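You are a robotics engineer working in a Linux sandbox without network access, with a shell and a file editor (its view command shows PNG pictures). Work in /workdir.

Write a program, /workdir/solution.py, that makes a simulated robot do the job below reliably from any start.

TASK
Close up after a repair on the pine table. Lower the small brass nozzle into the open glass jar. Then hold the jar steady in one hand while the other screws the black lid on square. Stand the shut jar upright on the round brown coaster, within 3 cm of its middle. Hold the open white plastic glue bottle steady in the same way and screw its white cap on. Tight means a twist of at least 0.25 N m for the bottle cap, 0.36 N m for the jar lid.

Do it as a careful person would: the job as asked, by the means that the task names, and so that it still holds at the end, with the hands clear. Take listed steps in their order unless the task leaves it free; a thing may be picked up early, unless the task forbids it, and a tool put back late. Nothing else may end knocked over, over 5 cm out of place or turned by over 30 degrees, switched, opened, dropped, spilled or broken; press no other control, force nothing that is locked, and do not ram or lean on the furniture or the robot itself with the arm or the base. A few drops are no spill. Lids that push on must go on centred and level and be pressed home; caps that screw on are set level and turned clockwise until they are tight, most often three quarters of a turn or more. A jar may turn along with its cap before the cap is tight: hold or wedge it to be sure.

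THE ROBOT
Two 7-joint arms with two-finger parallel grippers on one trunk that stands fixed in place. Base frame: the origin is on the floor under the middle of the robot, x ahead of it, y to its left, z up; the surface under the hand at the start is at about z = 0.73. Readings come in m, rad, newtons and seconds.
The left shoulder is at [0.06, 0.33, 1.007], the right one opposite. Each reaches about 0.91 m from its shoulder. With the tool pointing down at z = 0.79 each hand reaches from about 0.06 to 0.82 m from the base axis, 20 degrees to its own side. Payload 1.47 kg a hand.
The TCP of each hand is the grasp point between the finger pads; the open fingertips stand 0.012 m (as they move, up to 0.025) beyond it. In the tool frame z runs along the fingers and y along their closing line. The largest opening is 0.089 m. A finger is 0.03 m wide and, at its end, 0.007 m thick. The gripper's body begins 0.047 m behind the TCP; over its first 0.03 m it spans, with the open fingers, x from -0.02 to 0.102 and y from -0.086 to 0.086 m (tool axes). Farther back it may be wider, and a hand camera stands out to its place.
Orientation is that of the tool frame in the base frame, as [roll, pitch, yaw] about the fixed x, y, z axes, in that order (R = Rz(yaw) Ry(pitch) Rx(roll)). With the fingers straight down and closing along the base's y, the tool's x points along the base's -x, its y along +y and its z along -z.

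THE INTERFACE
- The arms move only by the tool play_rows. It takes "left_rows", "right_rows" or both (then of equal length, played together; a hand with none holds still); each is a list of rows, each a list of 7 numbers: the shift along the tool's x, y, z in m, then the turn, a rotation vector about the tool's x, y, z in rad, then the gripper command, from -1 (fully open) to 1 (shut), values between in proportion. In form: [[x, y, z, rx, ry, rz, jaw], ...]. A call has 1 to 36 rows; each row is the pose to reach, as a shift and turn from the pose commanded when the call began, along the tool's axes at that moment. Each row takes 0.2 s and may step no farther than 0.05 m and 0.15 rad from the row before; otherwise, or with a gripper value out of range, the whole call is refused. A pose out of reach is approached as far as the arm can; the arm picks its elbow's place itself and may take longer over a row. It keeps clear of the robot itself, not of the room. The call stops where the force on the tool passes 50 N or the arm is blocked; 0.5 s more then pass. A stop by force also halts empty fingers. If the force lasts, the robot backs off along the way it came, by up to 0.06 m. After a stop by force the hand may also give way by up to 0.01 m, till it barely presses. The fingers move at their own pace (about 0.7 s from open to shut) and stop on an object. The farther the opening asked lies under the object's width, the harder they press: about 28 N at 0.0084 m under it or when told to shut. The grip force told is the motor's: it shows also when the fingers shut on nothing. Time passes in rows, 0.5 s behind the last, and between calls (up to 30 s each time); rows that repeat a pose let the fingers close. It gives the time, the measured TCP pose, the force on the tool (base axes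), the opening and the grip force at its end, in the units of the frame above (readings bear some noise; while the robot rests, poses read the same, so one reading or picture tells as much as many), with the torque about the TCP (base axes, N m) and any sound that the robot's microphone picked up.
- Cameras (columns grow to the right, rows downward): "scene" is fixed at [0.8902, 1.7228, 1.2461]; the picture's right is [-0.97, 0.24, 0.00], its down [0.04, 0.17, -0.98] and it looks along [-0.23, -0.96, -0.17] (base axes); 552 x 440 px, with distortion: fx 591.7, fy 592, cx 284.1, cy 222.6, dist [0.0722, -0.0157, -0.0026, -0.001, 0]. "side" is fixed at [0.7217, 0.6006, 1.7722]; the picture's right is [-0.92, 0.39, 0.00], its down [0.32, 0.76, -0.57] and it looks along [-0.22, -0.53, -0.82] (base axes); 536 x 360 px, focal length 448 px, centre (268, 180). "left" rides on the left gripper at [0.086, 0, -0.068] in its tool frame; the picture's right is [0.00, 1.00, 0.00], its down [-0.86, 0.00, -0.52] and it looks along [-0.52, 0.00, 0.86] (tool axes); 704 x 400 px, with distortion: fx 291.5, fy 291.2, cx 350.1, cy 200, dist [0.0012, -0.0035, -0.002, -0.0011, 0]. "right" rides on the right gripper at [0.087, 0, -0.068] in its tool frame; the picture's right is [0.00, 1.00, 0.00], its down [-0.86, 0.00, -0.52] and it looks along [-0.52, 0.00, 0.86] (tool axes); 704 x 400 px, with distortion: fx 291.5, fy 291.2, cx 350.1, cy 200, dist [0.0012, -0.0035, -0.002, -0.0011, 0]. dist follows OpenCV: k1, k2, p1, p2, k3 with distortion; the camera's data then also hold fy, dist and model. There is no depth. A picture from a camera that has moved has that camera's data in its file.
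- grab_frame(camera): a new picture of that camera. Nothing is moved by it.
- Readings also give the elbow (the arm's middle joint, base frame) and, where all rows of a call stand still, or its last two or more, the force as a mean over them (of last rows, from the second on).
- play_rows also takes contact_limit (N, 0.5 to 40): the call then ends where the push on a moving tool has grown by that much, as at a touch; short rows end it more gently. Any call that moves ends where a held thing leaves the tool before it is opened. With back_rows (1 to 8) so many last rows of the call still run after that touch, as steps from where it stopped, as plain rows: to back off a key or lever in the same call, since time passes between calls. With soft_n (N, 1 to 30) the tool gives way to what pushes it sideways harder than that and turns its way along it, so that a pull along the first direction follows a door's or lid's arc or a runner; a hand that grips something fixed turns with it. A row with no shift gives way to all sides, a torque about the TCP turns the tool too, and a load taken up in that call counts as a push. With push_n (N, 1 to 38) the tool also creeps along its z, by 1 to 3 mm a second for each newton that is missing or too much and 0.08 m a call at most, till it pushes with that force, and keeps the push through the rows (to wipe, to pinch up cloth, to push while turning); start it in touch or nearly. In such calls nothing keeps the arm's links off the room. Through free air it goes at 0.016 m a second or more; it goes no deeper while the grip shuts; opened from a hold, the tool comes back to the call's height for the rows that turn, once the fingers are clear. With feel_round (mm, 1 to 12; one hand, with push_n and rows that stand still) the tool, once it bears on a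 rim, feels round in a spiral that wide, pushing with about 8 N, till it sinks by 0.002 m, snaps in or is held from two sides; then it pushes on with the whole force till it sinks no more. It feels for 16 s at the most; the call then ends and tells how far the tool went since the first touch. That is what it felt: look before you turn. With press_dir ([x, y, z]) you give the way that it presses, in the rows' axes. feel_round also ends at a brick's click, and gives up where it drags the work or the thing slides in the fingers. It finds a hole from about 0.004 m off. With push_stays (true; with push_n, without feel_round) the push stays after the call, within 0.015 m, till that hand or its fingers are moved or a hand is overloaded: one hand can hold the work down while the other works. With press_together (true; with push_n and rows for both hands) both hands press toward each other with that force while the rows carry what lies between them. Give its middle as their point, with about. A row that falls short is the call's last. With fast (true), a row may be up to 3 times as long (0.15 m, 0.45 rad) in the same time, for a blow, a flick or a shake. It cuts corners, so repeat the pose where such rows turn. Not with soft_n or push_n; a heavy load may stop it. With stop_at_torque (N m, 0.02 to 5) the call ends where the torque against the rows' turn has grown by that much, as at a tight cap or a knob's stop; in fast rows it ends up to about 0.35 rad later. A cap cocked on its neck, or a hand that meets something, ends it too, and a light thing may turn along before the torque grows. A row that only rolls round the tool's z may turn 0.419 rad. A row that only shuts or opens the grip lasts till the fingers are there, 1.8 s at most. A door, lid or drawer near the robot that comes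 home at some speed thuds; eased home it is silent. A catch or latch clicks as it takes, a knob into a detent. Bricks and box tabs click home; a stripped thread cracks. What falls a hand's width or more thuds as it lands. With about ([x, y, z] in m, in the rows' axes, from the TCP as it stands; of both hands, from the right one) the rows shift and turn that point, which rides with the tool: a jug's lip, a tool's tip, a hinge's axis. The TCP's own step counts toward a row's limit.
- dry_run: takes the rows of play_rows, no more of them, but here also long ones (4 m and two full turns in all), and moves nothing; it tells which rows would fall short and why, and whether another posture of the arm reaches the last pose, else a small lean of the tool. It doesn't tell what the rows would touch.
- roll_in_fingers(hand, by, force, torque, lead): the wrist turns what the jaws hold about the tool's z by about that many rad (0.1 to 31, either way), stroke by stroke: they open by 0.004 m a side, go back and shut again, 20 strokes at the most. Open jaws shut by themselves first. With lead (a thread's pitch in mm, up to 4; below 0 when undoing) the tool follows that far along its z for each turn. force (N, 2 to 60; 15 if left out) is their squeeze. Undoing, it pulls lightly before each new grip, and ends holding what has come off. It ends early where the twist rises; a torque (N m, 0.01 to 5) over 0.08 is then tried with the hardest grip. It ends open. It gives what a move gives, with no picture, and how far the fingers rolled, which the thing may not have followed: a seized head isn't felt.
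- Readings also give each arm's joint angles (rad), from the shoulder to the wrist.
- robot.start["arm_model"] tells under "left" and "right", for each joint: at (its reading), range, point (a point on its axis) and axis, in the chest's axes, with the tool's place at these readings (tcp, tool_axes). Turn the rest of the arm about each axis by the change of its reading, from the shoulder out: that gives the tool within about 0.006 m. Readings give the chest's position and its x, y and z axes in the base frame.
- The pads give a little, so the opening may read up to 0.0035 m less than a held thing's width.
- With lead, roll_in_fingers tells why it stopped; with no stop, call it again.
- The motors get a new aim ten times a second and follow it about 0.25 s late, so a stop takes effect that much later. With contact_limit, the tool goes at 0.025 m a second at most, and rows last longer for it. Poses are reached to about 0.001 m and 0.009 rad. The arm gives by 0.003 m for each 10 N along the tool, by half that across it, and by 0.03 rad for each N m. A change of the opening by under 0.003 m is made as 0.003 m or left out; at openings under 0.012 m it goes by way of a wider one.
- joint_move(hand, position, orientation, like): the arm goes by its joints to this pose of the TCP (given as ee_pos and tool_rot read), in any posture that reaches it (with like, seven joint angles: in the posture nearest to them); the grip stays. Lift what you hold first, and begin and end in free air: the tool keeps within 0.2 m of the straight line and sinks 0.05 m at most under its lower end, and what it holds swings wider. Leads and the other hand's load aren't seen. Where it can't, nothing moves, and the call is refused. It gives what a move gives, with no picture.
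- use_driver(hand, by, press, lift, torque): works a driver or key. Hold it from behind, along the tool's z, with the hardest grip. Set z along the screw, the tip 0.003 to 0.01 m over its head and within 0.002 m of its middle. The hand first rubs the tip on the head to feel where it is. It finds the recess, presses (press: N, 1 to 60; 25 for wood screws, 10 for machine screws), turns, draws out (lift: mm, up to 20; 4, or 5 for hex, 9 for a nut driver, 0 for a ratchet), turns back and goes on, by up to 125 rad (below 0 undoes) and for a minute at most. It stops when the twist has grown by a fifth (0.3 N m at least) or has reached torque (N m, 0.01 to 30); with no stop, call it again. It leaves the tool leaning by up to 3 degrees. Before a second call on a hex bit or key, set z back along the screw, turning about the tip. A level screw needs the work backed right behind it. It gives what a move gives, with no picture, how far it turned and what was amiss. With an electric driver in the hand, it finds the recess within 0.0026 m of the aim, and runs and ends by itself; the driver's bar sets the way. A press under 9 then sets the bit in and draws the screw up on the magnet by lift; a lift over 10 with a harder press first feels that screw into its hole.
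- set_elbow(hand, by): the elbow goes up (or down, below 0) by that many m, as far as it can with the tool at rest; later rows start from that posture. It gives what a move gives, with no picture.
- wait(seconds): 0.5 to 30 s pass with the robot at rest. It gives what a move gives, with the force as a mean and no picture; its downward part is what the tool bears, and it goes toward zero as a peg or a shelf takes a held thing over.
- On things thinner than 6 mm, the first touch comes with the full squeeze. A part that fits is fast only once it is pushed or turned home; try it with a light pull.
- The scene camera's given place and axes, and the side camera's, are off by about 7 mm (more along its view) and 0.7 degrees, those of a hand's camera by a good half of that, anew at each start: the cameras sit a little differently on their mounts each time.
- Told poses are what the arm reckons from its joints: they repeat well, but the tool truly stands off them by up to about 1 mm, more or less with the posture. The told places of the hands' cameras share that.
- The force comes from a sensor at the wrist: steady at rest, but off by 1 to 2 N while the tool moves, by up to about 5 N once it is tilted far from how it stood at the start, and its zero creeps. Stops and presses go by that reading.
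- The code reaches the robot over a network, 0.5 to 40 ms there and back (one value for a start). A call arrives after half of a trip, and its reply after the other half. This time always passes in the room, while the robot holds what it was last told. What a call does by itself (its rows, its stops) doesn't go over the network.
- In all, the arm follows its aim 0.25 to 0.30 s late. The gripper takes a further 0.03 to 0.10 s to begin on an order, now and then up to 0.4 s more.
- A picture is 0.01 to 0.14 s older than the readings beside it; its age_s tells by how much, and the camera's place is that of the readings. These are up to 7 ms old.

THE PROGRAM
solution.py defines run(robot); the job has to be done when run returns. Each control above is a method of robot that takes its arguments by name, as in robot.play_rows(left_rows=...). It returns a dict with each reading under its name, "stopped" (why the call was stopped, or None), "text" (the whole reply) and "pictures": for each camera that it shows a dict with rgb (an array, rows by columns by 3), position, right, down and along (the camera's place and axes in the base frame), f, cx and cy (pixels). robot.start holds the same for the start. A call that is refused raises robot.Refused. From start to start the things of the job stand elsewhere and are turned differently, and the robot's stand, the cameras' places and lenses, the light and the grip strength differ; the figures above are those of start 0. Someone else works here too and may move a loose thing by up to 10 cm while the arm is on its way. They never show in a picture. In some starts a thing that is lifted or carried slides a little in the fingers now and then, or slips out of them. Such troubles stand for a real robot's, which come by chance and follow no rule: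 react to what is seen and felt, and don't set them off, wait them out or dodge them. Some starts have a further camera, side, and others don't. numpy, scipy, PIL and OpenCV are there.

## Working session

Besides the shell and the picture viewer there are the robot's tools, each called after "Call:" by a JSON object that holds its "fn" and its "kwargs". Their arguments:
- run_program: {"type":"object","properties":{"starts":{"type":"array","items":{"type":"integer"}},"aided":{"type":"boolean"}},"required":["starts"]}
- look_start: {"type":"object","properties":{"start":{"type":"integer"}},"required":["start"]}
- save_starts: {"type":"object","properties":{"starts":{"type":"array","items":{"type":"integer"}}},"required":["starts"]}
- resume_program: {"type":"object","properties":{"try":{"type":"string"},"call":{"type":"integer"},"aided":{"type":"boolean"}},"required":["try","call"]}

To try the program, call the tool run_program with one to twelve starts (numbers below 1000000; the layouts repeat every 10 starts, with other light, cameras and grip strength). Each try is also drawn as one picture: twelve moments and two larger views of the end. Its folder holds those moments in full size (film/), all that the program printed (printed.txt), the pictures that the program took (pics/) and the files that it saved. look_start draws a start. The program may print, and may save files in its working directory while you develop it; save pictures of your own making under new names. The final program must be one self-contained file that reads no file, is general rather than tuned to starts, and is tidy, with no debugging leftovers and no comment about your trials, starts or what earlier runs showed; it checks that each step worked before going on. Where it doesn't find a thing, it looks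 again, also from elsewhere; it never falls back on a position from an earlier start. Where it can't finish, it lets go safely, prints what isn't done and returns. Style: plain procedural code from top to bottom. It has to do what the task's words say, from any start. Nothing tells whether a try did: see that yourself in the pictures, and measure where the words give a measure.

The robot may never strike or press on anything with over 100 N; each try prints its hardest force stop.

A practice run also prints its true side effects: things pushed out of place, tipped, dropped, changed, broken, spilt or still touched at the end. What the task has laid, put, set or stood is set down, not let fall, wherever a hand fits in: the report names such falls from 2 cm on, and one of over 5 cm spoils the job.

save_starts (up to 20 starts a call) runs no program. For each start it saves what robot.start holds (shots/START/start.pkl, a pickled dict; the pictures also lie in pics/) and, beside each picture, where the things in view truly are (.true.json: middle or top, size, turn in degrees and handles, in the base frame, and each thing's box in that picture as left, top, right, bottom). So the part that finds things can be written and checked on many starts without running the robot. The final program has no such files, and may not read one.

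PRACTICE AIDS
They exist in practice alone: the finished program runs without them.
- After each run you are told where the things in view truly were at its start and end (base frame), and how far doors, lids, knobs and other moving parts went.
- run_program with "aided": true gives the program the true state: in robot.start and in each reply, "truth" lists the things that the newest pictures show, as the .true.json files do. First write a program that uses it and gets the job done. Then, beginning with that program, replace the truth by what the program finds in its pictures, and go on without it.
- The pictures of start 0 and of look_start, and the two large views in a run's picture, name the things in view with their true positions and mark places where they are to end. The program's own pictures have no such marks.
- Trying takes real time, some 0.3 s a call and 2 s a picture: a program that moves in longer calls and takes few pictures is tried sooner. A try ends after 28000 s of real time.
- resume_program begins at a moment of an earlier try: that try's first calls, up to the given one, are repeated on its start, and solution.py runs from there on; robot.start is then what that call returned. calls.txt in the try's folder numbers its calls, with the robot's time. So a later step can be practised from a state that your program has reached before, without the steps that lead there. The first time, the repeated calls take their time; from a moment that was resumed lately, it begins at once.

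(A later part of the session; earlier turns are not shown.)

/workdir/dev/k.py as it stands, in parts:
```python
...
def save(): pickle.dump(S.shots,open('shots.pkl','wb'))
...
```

Call:
{"fn": "run_program", "kwargs": {"starts": [200,201,202,203,204,205,206,207,208,209], "aided": false}}

```text
start 200: the program ran to its end; ended at 1198 s after 416 calls; force stops 0; side effects: clogged nozzle was dropped, not set down; picture: runs/031_start200/film.png
truly, at the start (base frame, m): spray nozzle middle [0.31, -0.048, 0.751], turned -103.0 degrees; jar of fittings middle [0.447, 0.036, 0.779], turned 4.0 degrees; coaster middle [0.877, -0.316, 0.734], turned 12.0 degrees; wood glue bottle middle [0.653, 0.221, 0.799], turned -136.0 degrees; jar lid middle [0.39, 0.159, 0.737], turned -90.0 degrees; bottle cap middle [0.39, 0.359, 0.738], turned -90.0 degrees
truly, at the end (base frame, m): spray nozzle middle [0.19, 0.081, 0.054], turned 72.0 degrees; jar of fittings middle [0.447, 0.036, 0.779], turned 4.0 degrees; coaster middle [0.877, -0.316, 0.734], turned 12.0 degrees; wood glue bottle middle [0.653, 0.221, 0.799], turned -136.0 degrees; bottle cap middle [0.39, 0.359, 0.738], turned -90.0 degrees; jar lid middle [0.39, 0.159, 0.737], turned -90.0 degrees
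truly, parts that move: laptop z key slides from 0 (shut) to 2 (open) mm: -0 at the start, -0 to -0 on the way, -0 at the end; laptop x key slides from 0 (shut) to 2 (open) mm: -0 at the start, -0 to -0 on the way, -0 at the end; laptop a key slides from 0 (shut) to 2 (open) mm: -0 at the start, -0 to -0 on the way, -0 at the end; laptop c key slides from 0 (shut) to 2 (open) mm: -0 at the start, -0 to -0 on the way, -0 at the end; laptop s key slides from 0 (shut) to 2 (open) mm: -0 at the start, -0 to -0 on the way, -0 at the end; laptop q key slides from 0 (shut) to 2 (open) mm: -0 at the start, -0 to -0 on the way, -0 at the end; laptop d key slides from 0 (shut) to 2 (open) mm: -0 at the start, -0 to -0 on the way, -0 at the end; laptop v key slides from 0 (shut) to 2 (open) mm: -0 at the start, -0 to -0 on the way, -0 at the end
Next: lower the nozzle into the jar.
Setback: the nozzle slipped out of the right hand.
Setback: the nozzle could not be found.
Setback: the nozzle could not be found.
Setback: the nozzle could not be found.
Setback: the nozzle could not be found.
Setback: the nozzle could not be found.
Setback: the nozzle could not be found.
Setback: the nozzle could not be found.
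Setback: the nozzle could not be found.
Setback: the nozzle could not be found.
Setback: the nozzle could not be found.
Setback: the nozzle could not be found.
Setback: the nozzle could not be found.
Setback: the nozzle could not be found.
Setback: the nozzle could not be found.
Setback: the nozzle could not be found.
Not done: lower the nozzle into the jar.
Not done: screw the lid on the jar.
Not done: stand the jar on the coaster.
Not done: screw the cap on the bottle.

start 201: the program ran to its end; ended at 510 s after 326 calls; force stops 0; side effects: none; picture: runs/031_start201/film.png
truly, at the start (base frame, m): spray nozzle middle [0.336, -0.254, 0.751], turned 76.0 degrees; jar of fittings middle [0.402, -0.032, 0.779], turned -110.0 degrees; coaster middle [0.684, -0.351, 0.734], turned -49.0 degrees; wood glue bottle middle [0.592, 0.23, 0.799], turned 42.0 degrees; bottle cap middle [0.34, 0.309, 0.738], turned -90.0 degrees; jar lid middle [0.34, 0.109, 0.737], turned -90.0 degrees; laptop z key middle [0.645, 0.088, 0.747], slid to -0.0 (shut 0.0, open 0.002); laptop x key middle [0.645, 0.069, 0.747], slid to -0.0 (shut 0.0, open 0.002); laptop a key middle [0.664, 0.093, 0.747], slid to -0.0 (shut 0.0, open 0.002); laptop c key middle [0.645, 0.05, 0.747], slid to -0.0 (shut 0.0, open 0.002); laptop s key middle [0.664, 0.074, 0.747], slid to -0.0 (shut 0.0, open 0.002)
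truly, at the end (base frame, m): spray nozzle middle [0.696, -0.337, 0.763], turned 9.0 degrees; jar of fittings middle [0.688, -0.348, 0.787], turned 159.0 degrees; coaster middle [0.684, -0.351, 0.734], turned -49.0 degrees; wood glue bottle middle [0.593, 0.23, 0.799], turned 41.0 degrees; bottle cap middle [0.593, 0.23, 0.864], turned 19.0 degrees; jar lid middle [0.688, -0.348, 0.832], turned -78.0 degrees
truly, parts that move: laptop z key slides from 0 (shut) to 2 (open) mm: -0 at the start, -0 to -0 on the way, -0 at the end; laptop x key slides from 0 (shut) to 2 (open) mm: -0 at the start, -0 to -0 on the way, -0 at the end; laptop a key slides from 0 (shut) to 2 (open) mm: -0 at the start, -0 to -0 on the way, -0 at the end; laptop c key slides from 0 (shut) to 2 (open) mm: -0 at the start, -0 to -0 on the way, -0 at the end; laptop s key slides from 0 (shut) to 2 (open) mm: -0 at the start, -0 to -0 on the way, -0 at the end; laptop q key slides from 0 (shut) to 2 (open) mm: -0 at the start, -0 to -0 on the way, -0 at the end; laptop v key slides from 0 (shut) to 2 (open) mm: -0 at the start, -0 to -0 on the way, -0 at the end; laptop d key slides from 0 (shut) to 2 (open) mm: -0 at the start, -0 to -0 on the way, -0 at the end
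Next: lower the nozzle into the jar.
Next: screw the lid on the jar.
Next: stand the jar on the coaster.
Next: screw the cap on the bottle.

start 202: the program ran to its end; ended at 498 s after 322 calls; force stops 0; side effects: none; picture: runs/031_start202/film.png
truly, at the start (base frame, m): spray nozzle middle [0.522, -0.328, 0.751], turned 75.0 degrees; jar of fittings middle [0.35, -0.053, 0.779], turned 160.0 degrees; coaster middle [0.774, -0.378, 0.734], turned -144.0 degrees; wood glue bottle middle [0.414, 0.219, 0.799], turned -18.0 degrees; bottle cap middle [0.34, 0.265, 0.738], turned -90.0 degrees; jar lid middle [0.34, 0.065, 0.737], turned -90.0 degrees; laptop z key middle [0.645, 0.088, 0.747], slid to -0.0 (shut 0.0, open 0.002); laptop x key middle [0.645, 0.069, 0.747], slid to -0.0 (shut 0.0, open 0.002); laptop a key middle [0.664, 0.093, 0.747], slid to -0.0 (shut 0.0, open 0.002); laptop c key middle [0.645, 0.05, 0.747], slid to -0.0 (shut 0.0, open 0.002); laptop s key middle [0.664, 0.074, 0.747], slid to -0.0 (shut 0.0, open 0.002); laptop q key middle [0.683, 0.098, 0.747], slid to -0.0 (shut 0.0, open 0.002); laptop v key middle [0.646, 0.031, 0.747], slid to -0.0 (shut 0.0, open 0.002); laptop d key middle [0.664, 0.055, 0.747], slid to -0.0 (shut 0.0, open 0.002); laptop space bar middle [0.627, 0.002, 0.747], slid to -0.0 (shut 0.0, open 0.002); laptop w key middle [0.683, 0.079, 0.747], slid to -0.0 (shut 0.0, open 0.002)
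truly, at the end (base frame, m): jar of fittings middle [0.775, -0.38, 0.787], turned 174.0 degrees; coaster middle [0.774, -0.378, 0.734], turned -144.0 degrees; wood glue bottle middle [0.414, 0.219, 0.799], turned -18.0 degrees; bottle cap middle [0.414, 0.219, 0.864], turned -5.0 degrees
truly, parts that move: laptop z key slides from 0 (shut) to 2 (open) mm: -0 at the start, -0 to -0 on the way, -0 at the end; laptop x key slides from 0 (shut) to 2 (open) mm: -0 at the start, -0 to -0 on the way, -0 at the end; laptop a key slides from 0 (shut) to 2 (open) mm: -0 at the start, -0 to -0 on the way, -0 at the end; laptop c key slides from 0 (shut) to 2 (open) mm: -0 at the start, -0 to -0 on the way, -0 at the end; laptop s key slides from 0 (shut) to 2 (open) mm: -0 at the start, -0 to -0 on the way, -0 at the end; laptop q key slides from 0 (shut) to 2 (open) mm: -0 at the start, -0 to -0 on the way, -0 at the end; laptop v key slides from 0 (shut) to 2 (open) mm: -0 at the start, -0 to -0 on the way, -0 at the end; laptop d key slides from 0 (shut) to 2 (open) mm: -0 at the start, -0 to -0 on the way, -0 at the end
Next: lower the nozzle into the jar.
Next: screw the lid on the jar.
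Next: stand the jar on the coaster.
Next: screw the cap on the bottle.

start 203: the program ran to its end; ended at 537 s after 337 calls; force stops 0; side effects: none; picture: runs/031_start203/film.png
truly, at the start (base frame, m): spray nozzle middle [0.479, -0.368, 0.751], turned -122.0 degrees; jar of fittings middle [0.375, -0.143, 0.779], turned -176.0 degrees; coaster middle [0.642, -0.435, 0.734], turned -42.0 degrees; wood glue bottle middle [0.345, 0.22, 0.799], turned 33.0 degrees; laptop z key middle [0.595, 0.038, 0.747], slid to -0.0 (shut 0.0, open 0.002); laptop space bar middle [0.577, -0.047, 0.747], slid to -0.0 (shut 0.0, open 0.002); laptop x key middle [0.595, 0.019, 0.747], slid to -0.0 (shut 0.0, open 0.002); jar lid middle [0.212, -0.05, 0.737], turned -90.0 degrees; laptop c key middle [0.595, 0.0, 0.747], slid to -0.0 (shut 0.0, open 0.002); laptop v key middle [0.596, -0.019, 0.747], slid to -0.0 (shut 0.0, open 0.002); laptop b key middle [0.596, -0.038, 0.747], slid to -0.0 (shut 0.0, open 0.002); bottle cap middle [0.212, 0.15, 0.738], turned -90.0 degrees; laptop a key middle [0.614, 0.043, 0.747], slid to -0.0 (shut 0.0, open 0.002); laptop s key middle [0.614, 0.024, 0.747], slid to -0.0 (shut 0.0, open 0.002); laptop n key middle [0.596, -0.057, 0.747], slid to -0.0 (shut 0.0, open 0.002); laptop d key middle [0.614, 0.005, 0.747], slid to -0.0 (shut 0.0, open 0.002)
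truly, at the end (base frame, m): spray nozzle middle [0.644, -0.43, 0.763], turned -71.0 degrees; jar of fittings middle [0.642, -0.435, 0.787], turned -160.0 degrees; coaster middle [0.642, -0.435, 0.734], turned -42.0 degrees; wood glue bottle middle [0.344, 0.22, 0.799], turned 32.0 degrees; bottle cap middle [0.344, 0.22, 0.864], turned 2.0 degrees; jar lid middle [0.642, -0.435, 0.832], turned -32.0 degrees
truly, parts that move: laptop z key slides from 0 (shut) to 2 (open) mm: -0 at the start, -0 to -0 on the way, -0 at the end; laptop space bar slides from 0 (shut) to 2 (open) mm: -0 at the start, -0 to -0 on the way, -0 at the end; laptop x key slides from 0 (shut) to 2 (open) mm: -0 at the start, -0 to -0 on the way, -0 at the end; laptop c key slides from 0 (shut) to 2 (open) mm: -0 at the start, -0 to -0 on the way, -0 at the end; laptop v key slides from 0 (shut) to 2 (open) mm: -0 at the start, -0 to -0 on the way, -0 at the end; laptop b key slides from 0 (shut) to 2 (open) mm: -0 at the start, -0 to -0 on the way, -0 at the end; laptop a key slides from 0 (shut) to 2 (open) mm: -0 at the start, -0 to -0 on the way, -0 at the end; laptop s key slides from 0 (shut) to 2 (open) mm: -0 at the start, -0 to -0 on the way, -0 at the end
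Next: lower the nozzle into the jar.
Next: screw the lid on the jar.
Next: stand the jar on the coaster.
Setback: the jar slipped out of the right hand.
Next: stand the jar on the coaster.
Next: screw the cap on the bottle.

start 204: the program ran to its end; ended at 591 s after 348 calls; force stops 0; side effects: none; picture: runs/031_start204/film.png
truly, at the start (base frame, m): spray nozzle middle [0.265, -0.21, 0.751], turned 150.0 degrees; jar of fittings middle [0.439, -0.212, 0.779], turned 108.0 degrees; coaster middle [0.82, -0.385, 0.734], turned 165.0 degrees; wood glue bottle middle [0.268, 0.131, 0.799], turned -12.0 degrees; jar lid middle [0.305, 0.0, 0.737], turned -90.0 degrees; bottle cap middle [0.305, 0.2, 0.738], turned -90.0 degrees
truly, at the end (base frame, m): spray nozzle middle [0.819, -0.39, 0.763], turned 177.0 degrees; jar of fittings middle [0.82, -0.388, 0.787], turned 135.0 degrees; coaster middle [0.82, -0.385, 0.734], turned 165.0 degrees; wood glue bottle middle [0.269, 0.131, 0.799], turned -14.0 degrees; bottle cap middle [0.269, 0.131, 0.864], turned -80.0 degrees
truly, parts that move: laptop z key slides from 0 (shut) to 2 (open) mm: -0 at the start, -0 to -0 on the way, -0 at the end; laptop x key slides from 0 (shut) to 2 (open) mm: -0 at the start, -0 to -0 on the way, -0 at the end; laptop a key slides from 0 (shut) to 2 (open) mm: -0 at the start, -0 to -0 on the way, -0 at the end; laptop c key slides from 0 (shut) to 2 (open) mm: -0 at the start, -0 to -0 on the way, -0 at the end; laptop s key slides from 0 (shut) to 2 (open) mm: -0 at the start, -0 to -0 on the way, -0 at the end; laptop q key slides from 0 (shut) to 2 (open) mm: -0 at the start, -0 to -0 on the way, -0 at the end; laptop v key slides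 from 0 (shut) to 2 (open) mm: -0 at the start, -0 to -0 on the way, -0 at the end; laptop d key slides from 0 (shut) to 2 (open) mm: -0 at the start, -0 to -0 on the way, -0 at the end
Next: lower the nozzle into the jar.
Next: screw the lid on the jar.
Next: stand the jar on the coaster.
Next: screw the cap on the bottle.
Setback: the cap cannot be fetched.
Next: screw the cap on the bottle.

start 205: the program ran to its end; ended at 484 s after 309 calls; force stops 0; side effects: none; picture: runs/031_start205/film.png
truly, at the start (base frame, m): spray nozzle middle [0.381, -0.231, 0.751], turned -125.0 degrees; jar of fittings middle [0.373, -0.065, 0.779], turned 120.0 degrees; coaster middle [0.691, -0.341, 0.734], turned 9.0 degrees; wood glue bottle middle [0.395, 0.233, 0.799], turned 119.0 degrees; laptop slash key middle [0.598, -0.083, 0.747], slid to -0.0 (shut 0.0, open 0.002); laptop stop key middle [0.597, -0.064, 0.747], slid to -0.0 (shut 0.0, open 0.002); laptop enter key middle [0.617, -0.109, 0.747], slid to -0.0 (shut 0.0, open 0.002); laptop comma key middle [0.597, -0.045, 0.747], slid to -0.0 (shut 0.0, open 0.002); laptop semicolon key middle [0.617, -0.078, 0.747], slid to -0.0 (shut 0.0, open 0.002); laptop l key middle [0.616, -0.059, 0.747], slid to -0.0 (shut 0.0, open 0.002); laptop m key middle [0.597, -0.026, 0.747], slid to -0.0 (shut 0.0, open 0.002); laptop space bar middle [0.577, 0.003, 0.747], slid to -0.0 (shut 0.0, open 0.002); laptop k key middle [0.616, -0.04, 0.747], slid to -0.0 (shut 0.0, open 0.002); laptop p key middle [0.636, -0.072, 0.747], slid to -0.0 (shut 0.0, open 0.002); laptop middle [0.605, -0.037, 0.738], turned -89.0 degrees; laptop n key middle [0.596, -0.007, 0.747], slid to -0.0 (shut 0.0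, open 0.002)
truly, at the end (base frame, m): spray nozzle middle [0.685, -0.341, 0.763], turned -85.0 degrees; jar of fittings middle [0.692, -0.339, 0.787], turned 150.0 degrees; coaster middle [0.691, -0.341, 0.734], turned 9.0 degrees; wood glue bottle middle [0.396, 0.234, 0.799], turned 117.0 degrees; bottle cap middle [0.396, 0.234, 0.864], turned -3.0 degrees; jar lid middle [0.692, -0.339, 0.832], turned 41.0 degrees; laptop enter key middle [0.617, -0.109, 0.747], slid to -0.0 (shut 0.0, open 0.002); laptop slash key middle [0.598, -0.083, 0.747], slid to -0.0 (shut 0.0, open 0.002); laptop stop key middle [0.597, -0.064, 0.747], slid to -0.0 (shut 0.0, open 0.002); laptop semicolon key middle [0.617, -0.078, 0.747], slid to -0.0 (shut 0.0, open 0.002)
truly, parts that move: laptop slash key slides from 0 (shut) to 2 (open) mm: -0 at the start, -0 to -0 on the way, -0 at the end; laptop stop key slides from 0 (shut) to 2 (open) mm: -0 at the start, -0 to -0 on the way, -0 at the end; laptop enter key slides from 0 (shut) to 2 (open) mm: -0 at the start, -0 to -0 on the way, -0 at the end; laptop comma key slides from 0 (shut) to 2 (open) mm: -0 at the start, -0 to -0 on the way, -0 at the end; laptop semicolon key slides from 0 (shut) to 2 (open) mm: -0 at the start, -0 to -0 on the way, -0 at the end; laptop l key slides from 0 (shut) to 2 (open) mm: -0 at the start, -0 to -0 on the way, -0 at the end; laptop m key slides from 0 (shut) to 2 (open) mm: -0 at the start, -0 to -0 on the way, -0 at the end; laptop space bar slides from 0 (shut) to 2 (open) mm: -0 at the start, -0 to -0 on the way, -0 at the end
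Next: lower the nozzle into the jar.
Next: screw the lid on the jar.
Next: stand the jar on the coaster.
Next: screw the cap on the bottle.

start 206: the program ran to its end; ended at 513 s after 318 calls; force stops 0; side effects: none; picture: runs/031_start206/film.png
truly, at the start (base frame, m): spray nozzle middle [0.328, 0.042, 0.751], turned 119.0 degrees; jar of fittings middle [0.436, -0.122, 0.779], turned -67.0 degrees; coaster middle [0.753, -0.354, 0.734], turned 88.0 degrees; wood glue bottle middle [0.415, 0.183, 0.799], turned -25.0 degrees; jar lid middle [0.34, 0.153, 0.737], turned -90.0 degrees; bottle cap middle [0.34, 0.353, 0.738], turned -90.0 degrees; laptop z key middle [0.645, 0.088, 0.747], slid to -0.0 (shut 0.0, open 0.002); laptop x key middle [0.645, 0.069, 0.747], slid to -0.0 (shut 0.0, open 0.002); laptop a key middle [0.664, 0.093, 0.747], slid to -0.0 (shut 0.0, open 0.002); laptop c key middle [0.645, 0.05, 0.747], slid to -0.0 (shut 0.0, open 0.002); laptop s key middle [0.664, 0.074, 0.747], slid to -0.0 (shut 0.0, open 0.002); laptop v key middle [0.646, 0.031, 0.747], slid to -0.0 (shut 0.0, open 0.002); laptop q key middle [0.683, 0.098, 0.747], slid to -0.0 (shut 0.0, open 0.002); laptop d key middle [0.664, 0.055, 0.747], slid to -0.0 (shut 0.0, open 0.002); laptop space bar middle [0.627, 0.002, 0.747], slid to -0.0 (shut 0.0, open 0.002); laptop w key middle [0.683, 0.079, 0.747], slid to -0.0 (shut 0.0, open 0.002)
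truly, at the end (base frame, m): spray nozzle middle [0.753, -0.353, 0.763], turned 70.0 degrees; jar of fittings middle [0.753, -0.354, 0.787], turned -51.0 degrees; coaster middle [0.753, -0.354, 0.734], turned 88.0 degrees; wood glue bottle middle [0.414, 0.183, 0.799], turned -25.0 degrees; bottle cap middle [0.414, 0.183, 0.864], turned -20.0 degrees
truly, parts that move: laptop z key slides from 0 (shut) to 2 (open) mm: -0 at the start, -0 to -0 on the way, -0 at the end; laptop x key slides from 0 (shut) to 2 (open) mm: -0 at the start, -0 to -0 on the way, -0 at the end; laptop a key slides from 0 (shut) to 2 (open) mm: -0 at the start, -0 to -0 on the way, -0 at the end; laptop c key slides from 0 (shut) to 2 (open) mm: -0 at the start, -0 to -0 on the way, -0 at the end; laptop s key slides from 0 (shut) to 2 (open) mm: -0 at the start, -0 to -0 on the way, -0 at the end; laptop v key slides from 0 (shut) to 2 (open) mm: -0 at the start, -0 to -0 on the way, -0 at the end; laptop q key slides from 0 (shut) to 2 (open) mm: -0 at the start, -0 to -0 on the way, -0 at the end; laptop d key slides from 0 (shut) to 2 (open) mm: -0 at the start, -0 to -0 on the way, -0 at the end
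Next: lower the nozzle into the jar.
Next: screw the lid on the jar.
Next: stand the jar on the coaster.
Next: screw the cap on the bottle.

start 207: the program ran to its end; ended at 675 s after 423 calls; force stops 0; side effects: none; picture: runs/031_start207/film.png
truly, at the start (base frame, m): spray nozzle middle [0.364, -0.121, 0.751], turned -97.0 degrees; jar of fittings middle [0.419, -0.228, 0.779], turned -17.0 degrees; coaster middle [0.875, -0.418, 0.734], turned -87.0 degrees; wood glue bottle middle [0.483, 0.278, 0.799], turned -30.0 degrees; jar lid middle [0.39, 0.08, 0.737], turned -90.0 degrees; bottle cap middle [0.39, 0.28, 0.738], turned -90.0 degrees
truly, at the end (base frame, m): spray nozzle middle [0.876, -0.433, 0.763], turned -99.0 degrees; jar of fittings middle [0.875, -0.419, 0.787], turned 54.0 degrees; coaster middle [0.875, -0.418, 0.734], turned -87.0 degrees; wood glue bottle middle [0.482, 0.278, 0.799], turned -31.0 degrees; bottle cap middle [0.482, 0.278, 0.864], turned -127.0 degrees
truly, parts that move: laptop z key slides from 0 (shut) to 2 (open) mm: -0 at the start, -0 to -0 on the way, -0 at the end; laptop x key slides from 0 (shut) to 2 (open) mm: -0 at the start, -0 to -0 on the way, -0 at the end; laptop a key slides from 0 (shut) to 2 (open) mm: -0 at the start, -0 to -0 on the way, -0 at the end; laptop c key slides from 0 (shut) to 2 (open) mm: -0 at the start, -0 to -0 on the way, -0 at the end; laptop s key slides from 0 (shut) to 2 (open) mm: -0 at the start, -0 to -0 on the way, -0 at the end; laptop q key slides from 0 (shut) to 2 (open) mm: -0 at the start, -0 to -0 on the way, -0 at the end; laptop d key slides from 0 (shut) to 2 (open) mm: -0 at the start, -0 to -0 on the way, -0 at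 the end; laptop v key slides from 0 (shut) to 2 (open) mm: -0 at the start, -0 to -0 on the way, -0 at the end
Setback: no clear way was found for the right arm.
Next: lower the nozzle into the jar.
Next: screw the lid on the jar.
Setback: no clear way was found for the right arm.
Next: screw the lid on the jar.
Next: stand the jar on the coaster.
Setback: the jar slipped out of the right hand.
Next: stand the jar on the coaster.
Next: screw the cap on the bottle.

start 208: the program ran to its end; ended at 580 s after 353 calls; force stops 0; side effects: none; picture: runs/031_start208/film.png
truly, at the start (base frame, m): spray nozzle middle [0.423, -0.016, 0.751], turned 171.0 degrees; jar of fittings middle [0.462, -0.211, 0.779], turned -42.0 degrees; coaster middle [0.824, -0.292, 0.734], turned -83.0 degrees; wood glue bottle middle [0.271, 0.102, 0.799], turned -138.0 degrees; bottle cap middle [0.311, 0.2, 0.738], turned -90.0 degrees; jar lid middle [0.311, 0.0, 0.737], turned -90.0 degrees
truly, at the end (base frame, m): jar of fittings middle [0.82, -0.292, 0.787], turned -60.0 degrees; coaster middle [0.824, -0.292, 0.734], turned -83.0 degrees; wood glue bottle middle [0.272, 0.102, 0.799], turned -140.0 degrees; bottle cap middle [0.272, 0.102, 0.864], turned -20.0 degrees
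truly, parts that move: laptop z key slides from 0 (shut) to 2 (open) mm: -0 at the start, -0 to -0 on the way, -0 at the end; laptop x key slides from 0 (shut) to 2 (open) mm: -0 at the start, -0 to -0 on the way, -0 at the end; laptop power button slides from 0 (shut) to 2 (open) mm: -0 at the start, -0 to -0 on the way, -0 at the end; laptop enter key slides from 0 (shut) to 2 (open) mm: -0 at the start, -0 to -0 on the way, -0 at the end; laptop lid turns from 0 (shut) to 125 (open) degrees: 104 at the start, 104 to 104 on the way, 104 at the end; laptop slash key slides from 0 (shut) to 2 (open) mm: -0 at the start, -0 to -0 on the way, -0 at the end; laptop semicolon key slides from 0 (shut) to 2 (open) mm: -0 at the start, -0 to -0 on the way, -0 at the end; laptop p key slides from 0 (shut) to 2 (open) mm: -0 at the start, -0 to -0 on the way, -0 at the end
Next: lower the nozzle into the jar.
Next: screw the lid on the jar.
Next: screw the lid on the jar.
Next: stand the jar on the coaster.
Next: screw the cap on the bottle.

start 209: the program ran to its end; ended at 520 s after 321 calls; force stops 0; side effects: none; picture: runs/031_start209/film.png
truly, at the start (base frame, m): spray nozzle middle [0.61, -0.467, 0.751], turned 71.0 degrees; jar of fittings middle [0.333, -0.272, 0.779], turned -16.0 degrees; coaster middle [0.873, -0.451, 0.734], turned 136.0 degrees; wood glue bottle middle [0.51, 0.232, 0.799], turned -128.0 degrees; bottle cap middle [0.39, 0.089, 0.738], turned -90.0 degrees; jar lid middle [0.39, -0.111, 0.737], turned -90.0 degrees; laptop space bar middle [0.677, -0.048, 0.747], slid to -0.0 (shut 0.0, open 0.002); laptop z key middle [0.695, 0.038, 0.747], slid to -0.0 (shut 0.0, open 0.002); laptop x key middle [0.695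, 0.019, 0.747], slid to -0.0 (shut 0.0, open 0.002); laptop c key middle [0.695, 0.0, 0.747], slid to -0.0 (shut 0.0, open 0.002); laptop v key middle [0.696, -0.019, 0.747], slid to -0.0 (shut 0.0, open 0.002); laptop b key middle [0.696, -0.038, 0.747], slid to -0.0 (shut 0.0, open 0.002); laptop n key middle [0.696, -0.057, 0.747], slid to -0.0 (shut 0.0, open 0.002)
truly, at the end (base frame, m): spray nozzle middle [0.87, -0.461, 0.75], turned -169.0 degrees; jar of fittings middle [0.873, -0.453, 0.787], turned 74.0 degrees; coaster middle [0.873, -0.451, 0.734], turned 136.0 degrees; wood glue bottle middle [0.513, 0.233, 0.799], turned -129.0 degrees; bottle cap middle [0.513, 0.233, 0.864], turned 56.0 degrees
truly, parts that move: laptop space bar slides from 0 (shut) to 2 (open) mm: -0 at the start, -0 to -0 on the way, -0 at the end; laptop z key slides from 0 (shut) to 2 (open) mm: -0 at the start, -0 to -0 on the way, -0 at the end; laptop x key slides from 0 (shut) to 2 (open) mm: -0 at the start, -0 to -0 on the way, -0 at the end; laptop c key slides from 0 (shut) to 2 (open) mm: -0 at the start, -0 to -0 on the way, -0 at the end; laptop v key slides from 0 (shut) to 2 (open) mm: -0 at the start, -0 to -0 on the way, -0 at the end; laptop b key slides from 0 (shut) to 2 (open) mm: -0 at the start, -0 to -0 on the way, -0 at the end; laptop n key slides from 0 (shut) to 2 (open) mm: -0 at the start, -0 to -0 on the way, -0 at the end; laptop a key slides from 0 (shut) to 2 (open) mm: -0 at the start, -0 to -0 on the way, -0 at the end
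Next: lower the nozzle into the jar.
Next: screw the lid on the jar.
Next: stand the jar on the coaster.
Next: screw the cap on the bottle.
```

```bash
cd /workdir && ls runs/031_start200 runs/031_start200/film | head -40; ls runs/031_start200/pics | head -40; head -70 runs/031_start200/calls.txt
```

```text
runs/031_start200:
calls.txt
film
film.png
pics
printed.txt
solution.py

runs/031_start200/film:
00_0s.png
01_44s.png
02_79s.png
03_110s.png
04_168s.png
05_251s.png
06_380s.png
07_532s.png
08_744s.png
09_876s.png
10_1026s.png
11_1198s.png
000_left.json
000_left.png
000_right.json
000_right.png
000_scene.json
000_scene.png
000_side.json
000_side.png
004_left.json
004_left.png
006_right.json
006_right.png
010_right.json
010_right.png
014_left.json
014_left.png
016_left.json
016_left.png
019_left.json
019_left.png
023_right.json
023_right.png
026_right.json
026_right.png
028_right.json
028_right.png
032_right.json
032_right.png
036_right.json
036_right.png
058_left.json
058_left.png
061_right.json
061_right.png
065_right.json
065_right.png
070_left.json
070_left.png
073_right.json
073_right.png
1 3.0 s joint_move
2 5.2 s joint_move
3 5.3 s grab_frame
4 8.8 s joint_move
5 8.8 s grab_frame
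6 11.2 s joint_move
7 13.4 s joint_move
8 13.5 s grab_frame
9 23.3 s joint_move
10 24.8 s joint_move
11 24.8 s grab_frame
12 28.1 s joint_move
13 28.2 s grab_frame
14 32.4 s joint_move
15 32.4 s grab_frame
16 35.0 s joint_move
17 37.7 s joint_move
18 37.8 s grab_frame
19 44.1 s joint_move
20 44.2 s grab_frame
21 47.5 s joint_move
22 47.5 s grab_frame
23 50.5 s joint_move
24 52.0 s play_rows
25 52.1 s grab_frame
26 56.2 s play_rows
27 57.8 s play_rows
28 57.8 s grab_frame
29 58.7 s play_rows
30 59.5 s play_rows
31 61.8 s play_rows
32 63.4 s play_rows
33 64.2 s play_rows
34 64.9 s play_rows
35 65.7 s play_rows
36 67.3 s play_rows
37 68.6 s play_rows
38 70.0 s play_rows
39 74.2 s play_rows
40 76.0 s play_rows
41 77.9 s joint_move
42 79.4 s joint_move
43 81.1 s joint_move
44 85.6 s joint_move
45 85.6 s grab_frame
46 87.7 s joint_move
47 89.8 s joint_move
48 89.8 s grab_frame
49 93.0 s joint_move
50 95.2 s joint_move
51 95.2 s grab_frame
52 100.2 s joint_move
53 102.0 s joint_move
54 103.9 s joint_move
55 104.0 s grab_frame
56 109.6 s joint_move
57 109.6 s grab_frame
58 117.4 s joint_move
59 117.4 s grab_frame
60 129.8 s joint_move
61 129.8 s grab_frame
62 141.2 s joint_move
63 141.2 s grab_frame
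64 149.6 s joint_move
65 151.7 s joint_move
66 153.0 s joint_move
67 154.4 s joint_move
68 158.1 s joint_move
69 158.1 s grab_frame
70 160.4 s joint_move
```

View /workdir/runs/031_start200/film.png

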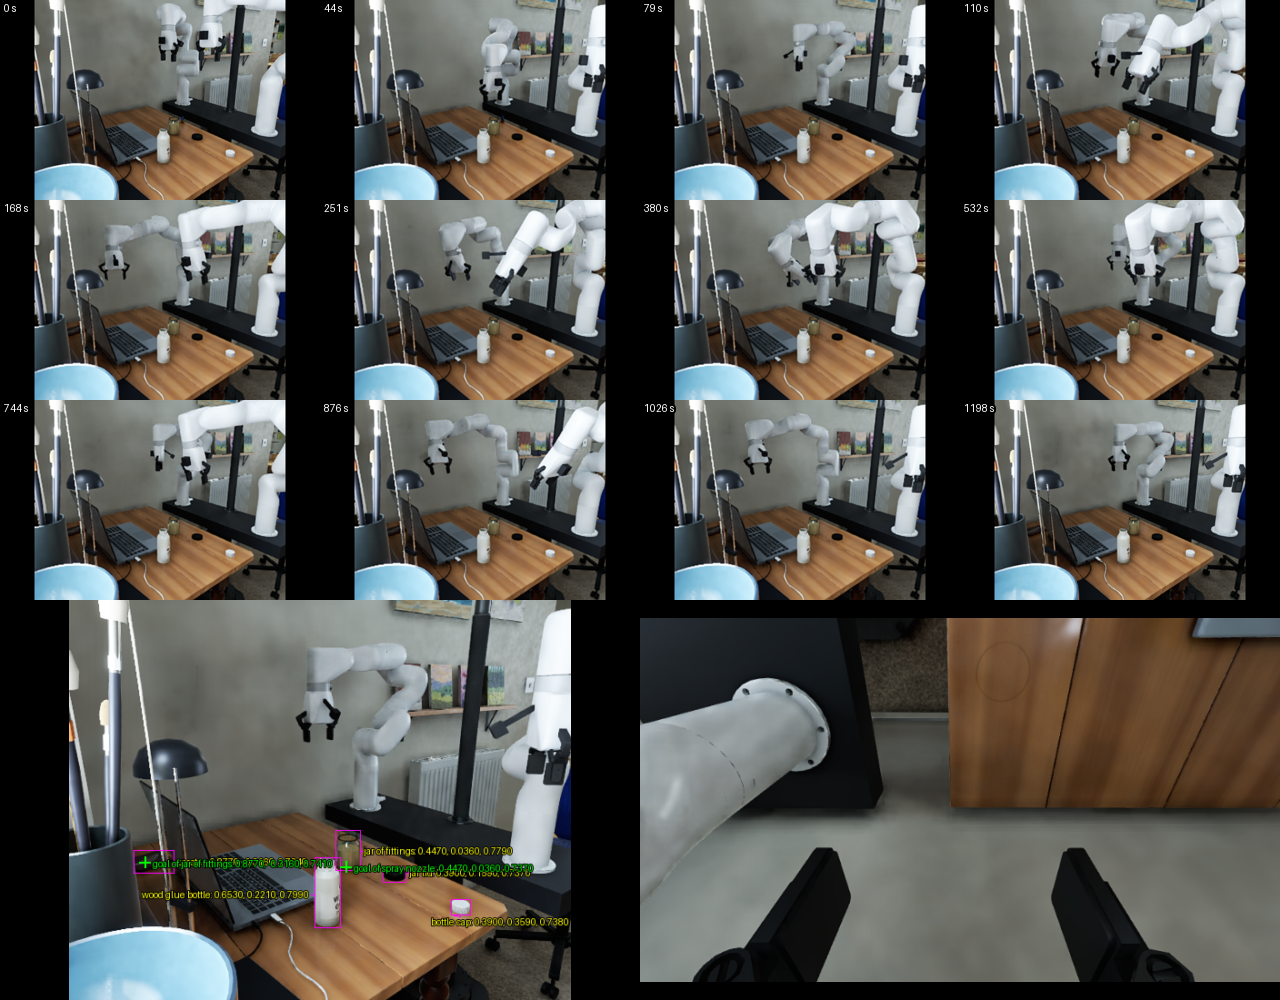

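View /workdir/runs/031_start202/film.png

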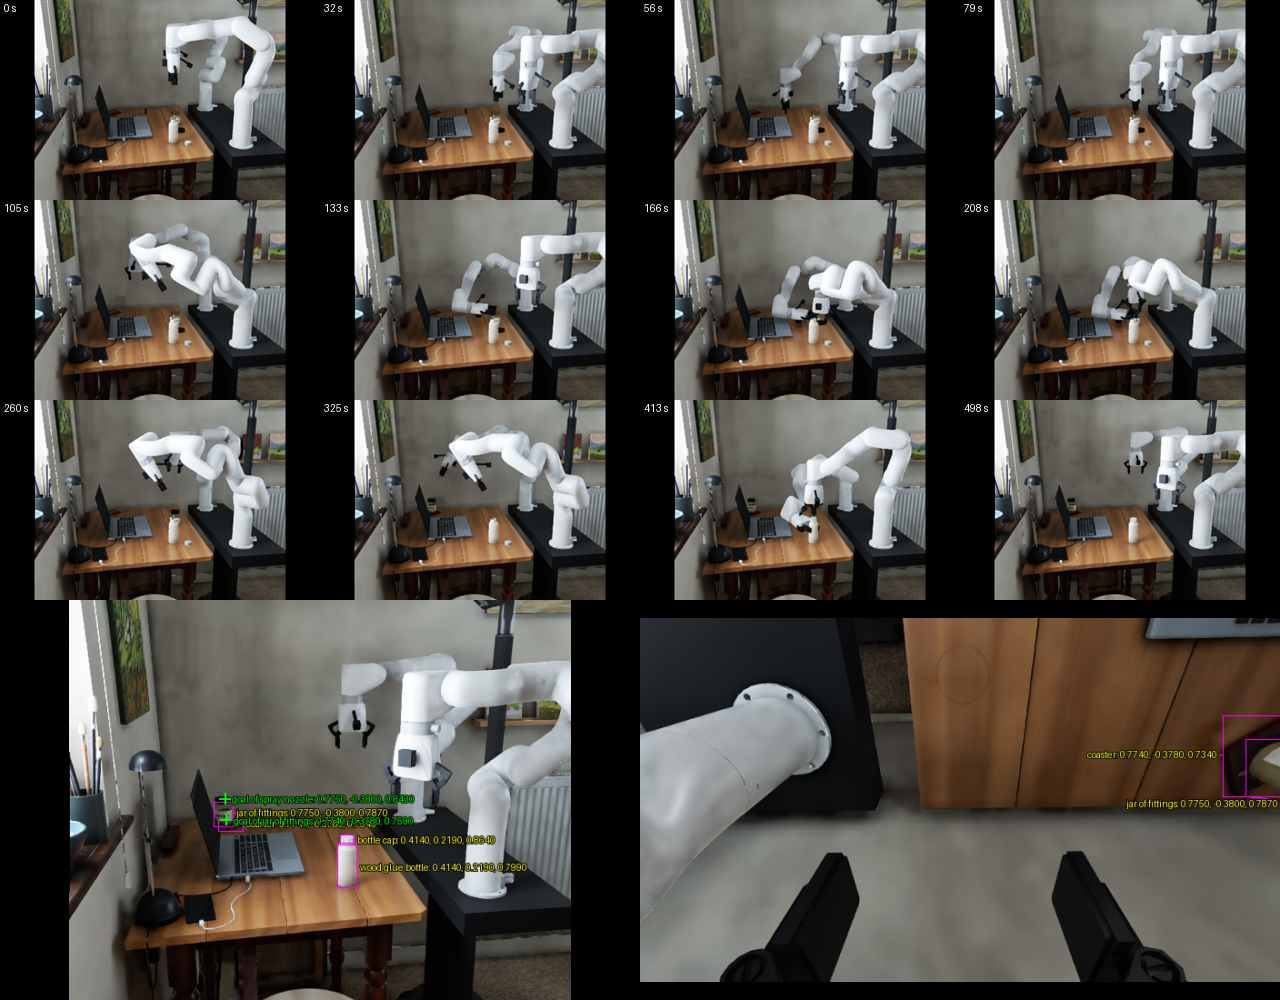

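View /workdir/runs/031_start208/film.png

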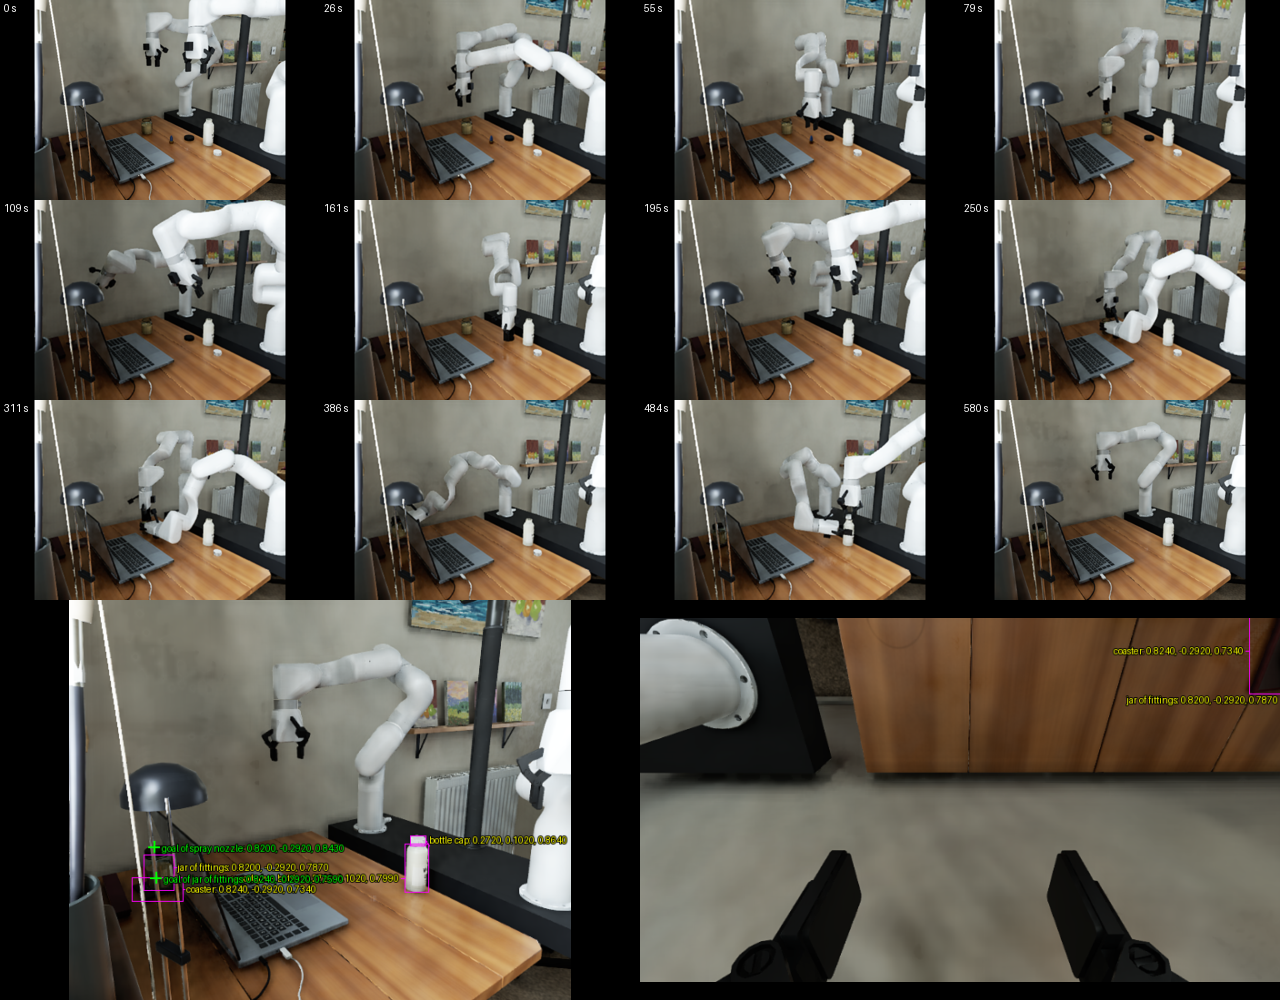

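```bash
cd /workdir && cat runs/031_start202/pics/004_left.json | head -c 900; echo; ls runs/031_start202/pics | grep png | tr '\n' ' '; cat > dev/v18.py <<'EOF'
"""crops: open jar from above shortly before the lid goes on, the jar on the coaster, the bottle at the end"""
import sys,json,glob,numpy as np,cv2,re
from PIL import Image,ImageDraw
def load(f):
    d=json.load(open(f)); return d
def proj(d,p):
    R=np.array([d['right'],d['down'],d['along']]); x=R@(np.array(p)-d['position'])
    if x[2]<0.02: return None
    return d['f']*x[0]/x[2]+d['cx'],d['f']*x[1]/x[2]+d['cy'],x[2]
def crop(f,p,half,size=200):
    d=load(f); q=proj(d,p); im=Image.open(f[:-5]+'.png')
    if q is None: return None
    r=half*d['f']/q[2]
    if not(r*0.6<q[0]<im.width-r*0.6 and r*0.6<q[1]<im.height-r*0.6): return None
    c=im.crop((int(q[0]-r),int(q[1]-r),int(q[0]+r),int(q[1]+r))).resize((size,size),Image.LANCZOS)
    c=Image.fromarray((255*(np.asarray(c.convert('RGB'))/255.)**0.7).astype(np.uint8))
    ImageDraw.Draw(c).text((2,2),f.split('/')[-3][-3:]+' '+f.split('/')[-1][:-5],fill=(255,255,0)); return c
def sheet(rows,out='/workdir/dev/a.png',size=200):
    W=max(map(len,rows)); S=Image.new('RGB',(W*size,len(rows)*size))
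    for i,r in enumerate(rows):
        for j,c in enumerate(r): S.paste(c,(j*size,i*size))
    S.save(out)
EOF
```

```text
000_left.png 000_right.png 000_scene.png 000_side.png 002_left.png 005_right.png 008_right.png 011_left.png 013_left.png 016_left.png 020_right.png 023_right.png 025_right.png 029_right.png 033_right.png 053_right.png 057_right.png 078_left.png 081_right.png 085_right.png 097_right.png 100_right.png 117_left.png 120_left.png 135_left.png 200_left.png 203_right.png 207_right.png 213_right.png 216_right.png 245_left.png 249_right.png 252_right.png 260_right.png 263_right.png 277_left.png 280_left.png 297_left.png 354_left.png 357_right.png 361_right.png cat: runs/031_start202/pics/004_left.json: No such file or directory
```

```bash
cd /workdir && cat runs/031_start202/pics/117_left.json | head -c 700; echo; cat > /tmp/c.py <<'EOF'
import sys; sys.path.insert(0,'/workdir/dev')
from v18 import *
J={201:((.402,-.032),(.688,-.348),(.593,.23)),202:((.35,-.053),(.775,-.38),(.414,.219)),203:((.375,-.143),(.642,-.435),(.344,.22)),
204:((.439,-.212),(.82,-.388),(.269,.131)),205:((.373,-.065),(.692,-.339),(.396,.234)),206:((.436,-.122),(.753,-.354),(.414,.183)),
207:((.419,-.228),(.875,-.419),(.482,.278)),208:((.462,-.211),(.82,-.292),(.272,.102)),209:((.333,-.272),(.873,-.453),(.513,.233))}
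rows=[]
for s,(j0,j1,b) in J.items():
    F=sorted(glob.glob(f'/workdir/runs/031_start{s}/pics/*.json')); F=[f for f in F if 'left' in f or 'right' in f]
    num=lambda f:int(f.split('/')[-1][:3])
    def steep(f,p):
        d=load(f); v=np.array(p)-d['position']; return -v[2]/np.linalg.norm(v)
    mid=[f for f in F if 60<num(f)<135 and crop(f,(*j0,.78),.07)]
    mid=sorted(mid,key=lambda f:-steep(f,(*j0,.78)))[:3]
    row=[crop(f,(*j0,.78),.07,160) for f in mid]
    row+=[c for c in (crop(f,(*j1,.79),.09,160) for f in F[-8:]) if c][-2:]
    row+=[c for c in (crop(f,(*b,.82),.09,160) for f in F[-4:]) if c][-2:]
    rows.append(row)
sheet(rows,size=160)
EOF
python /tmp/c.py
```

```text
{"position": [0.295, -0.0109, 0.9609], "right": [-0.8666, 0.499, -0.0016], "down": [0.4263, 0.7419, 0.5175], "along": [0.2594, 0.4478, -0.8557], "f": 291.5, "cx": 350.1, "cy": 200.0, "fy": 291.2, "dist": [0.0012, -0.0035, -0.002, -0.0011, 0], "model": "radial", "age_s": 0.044}
```

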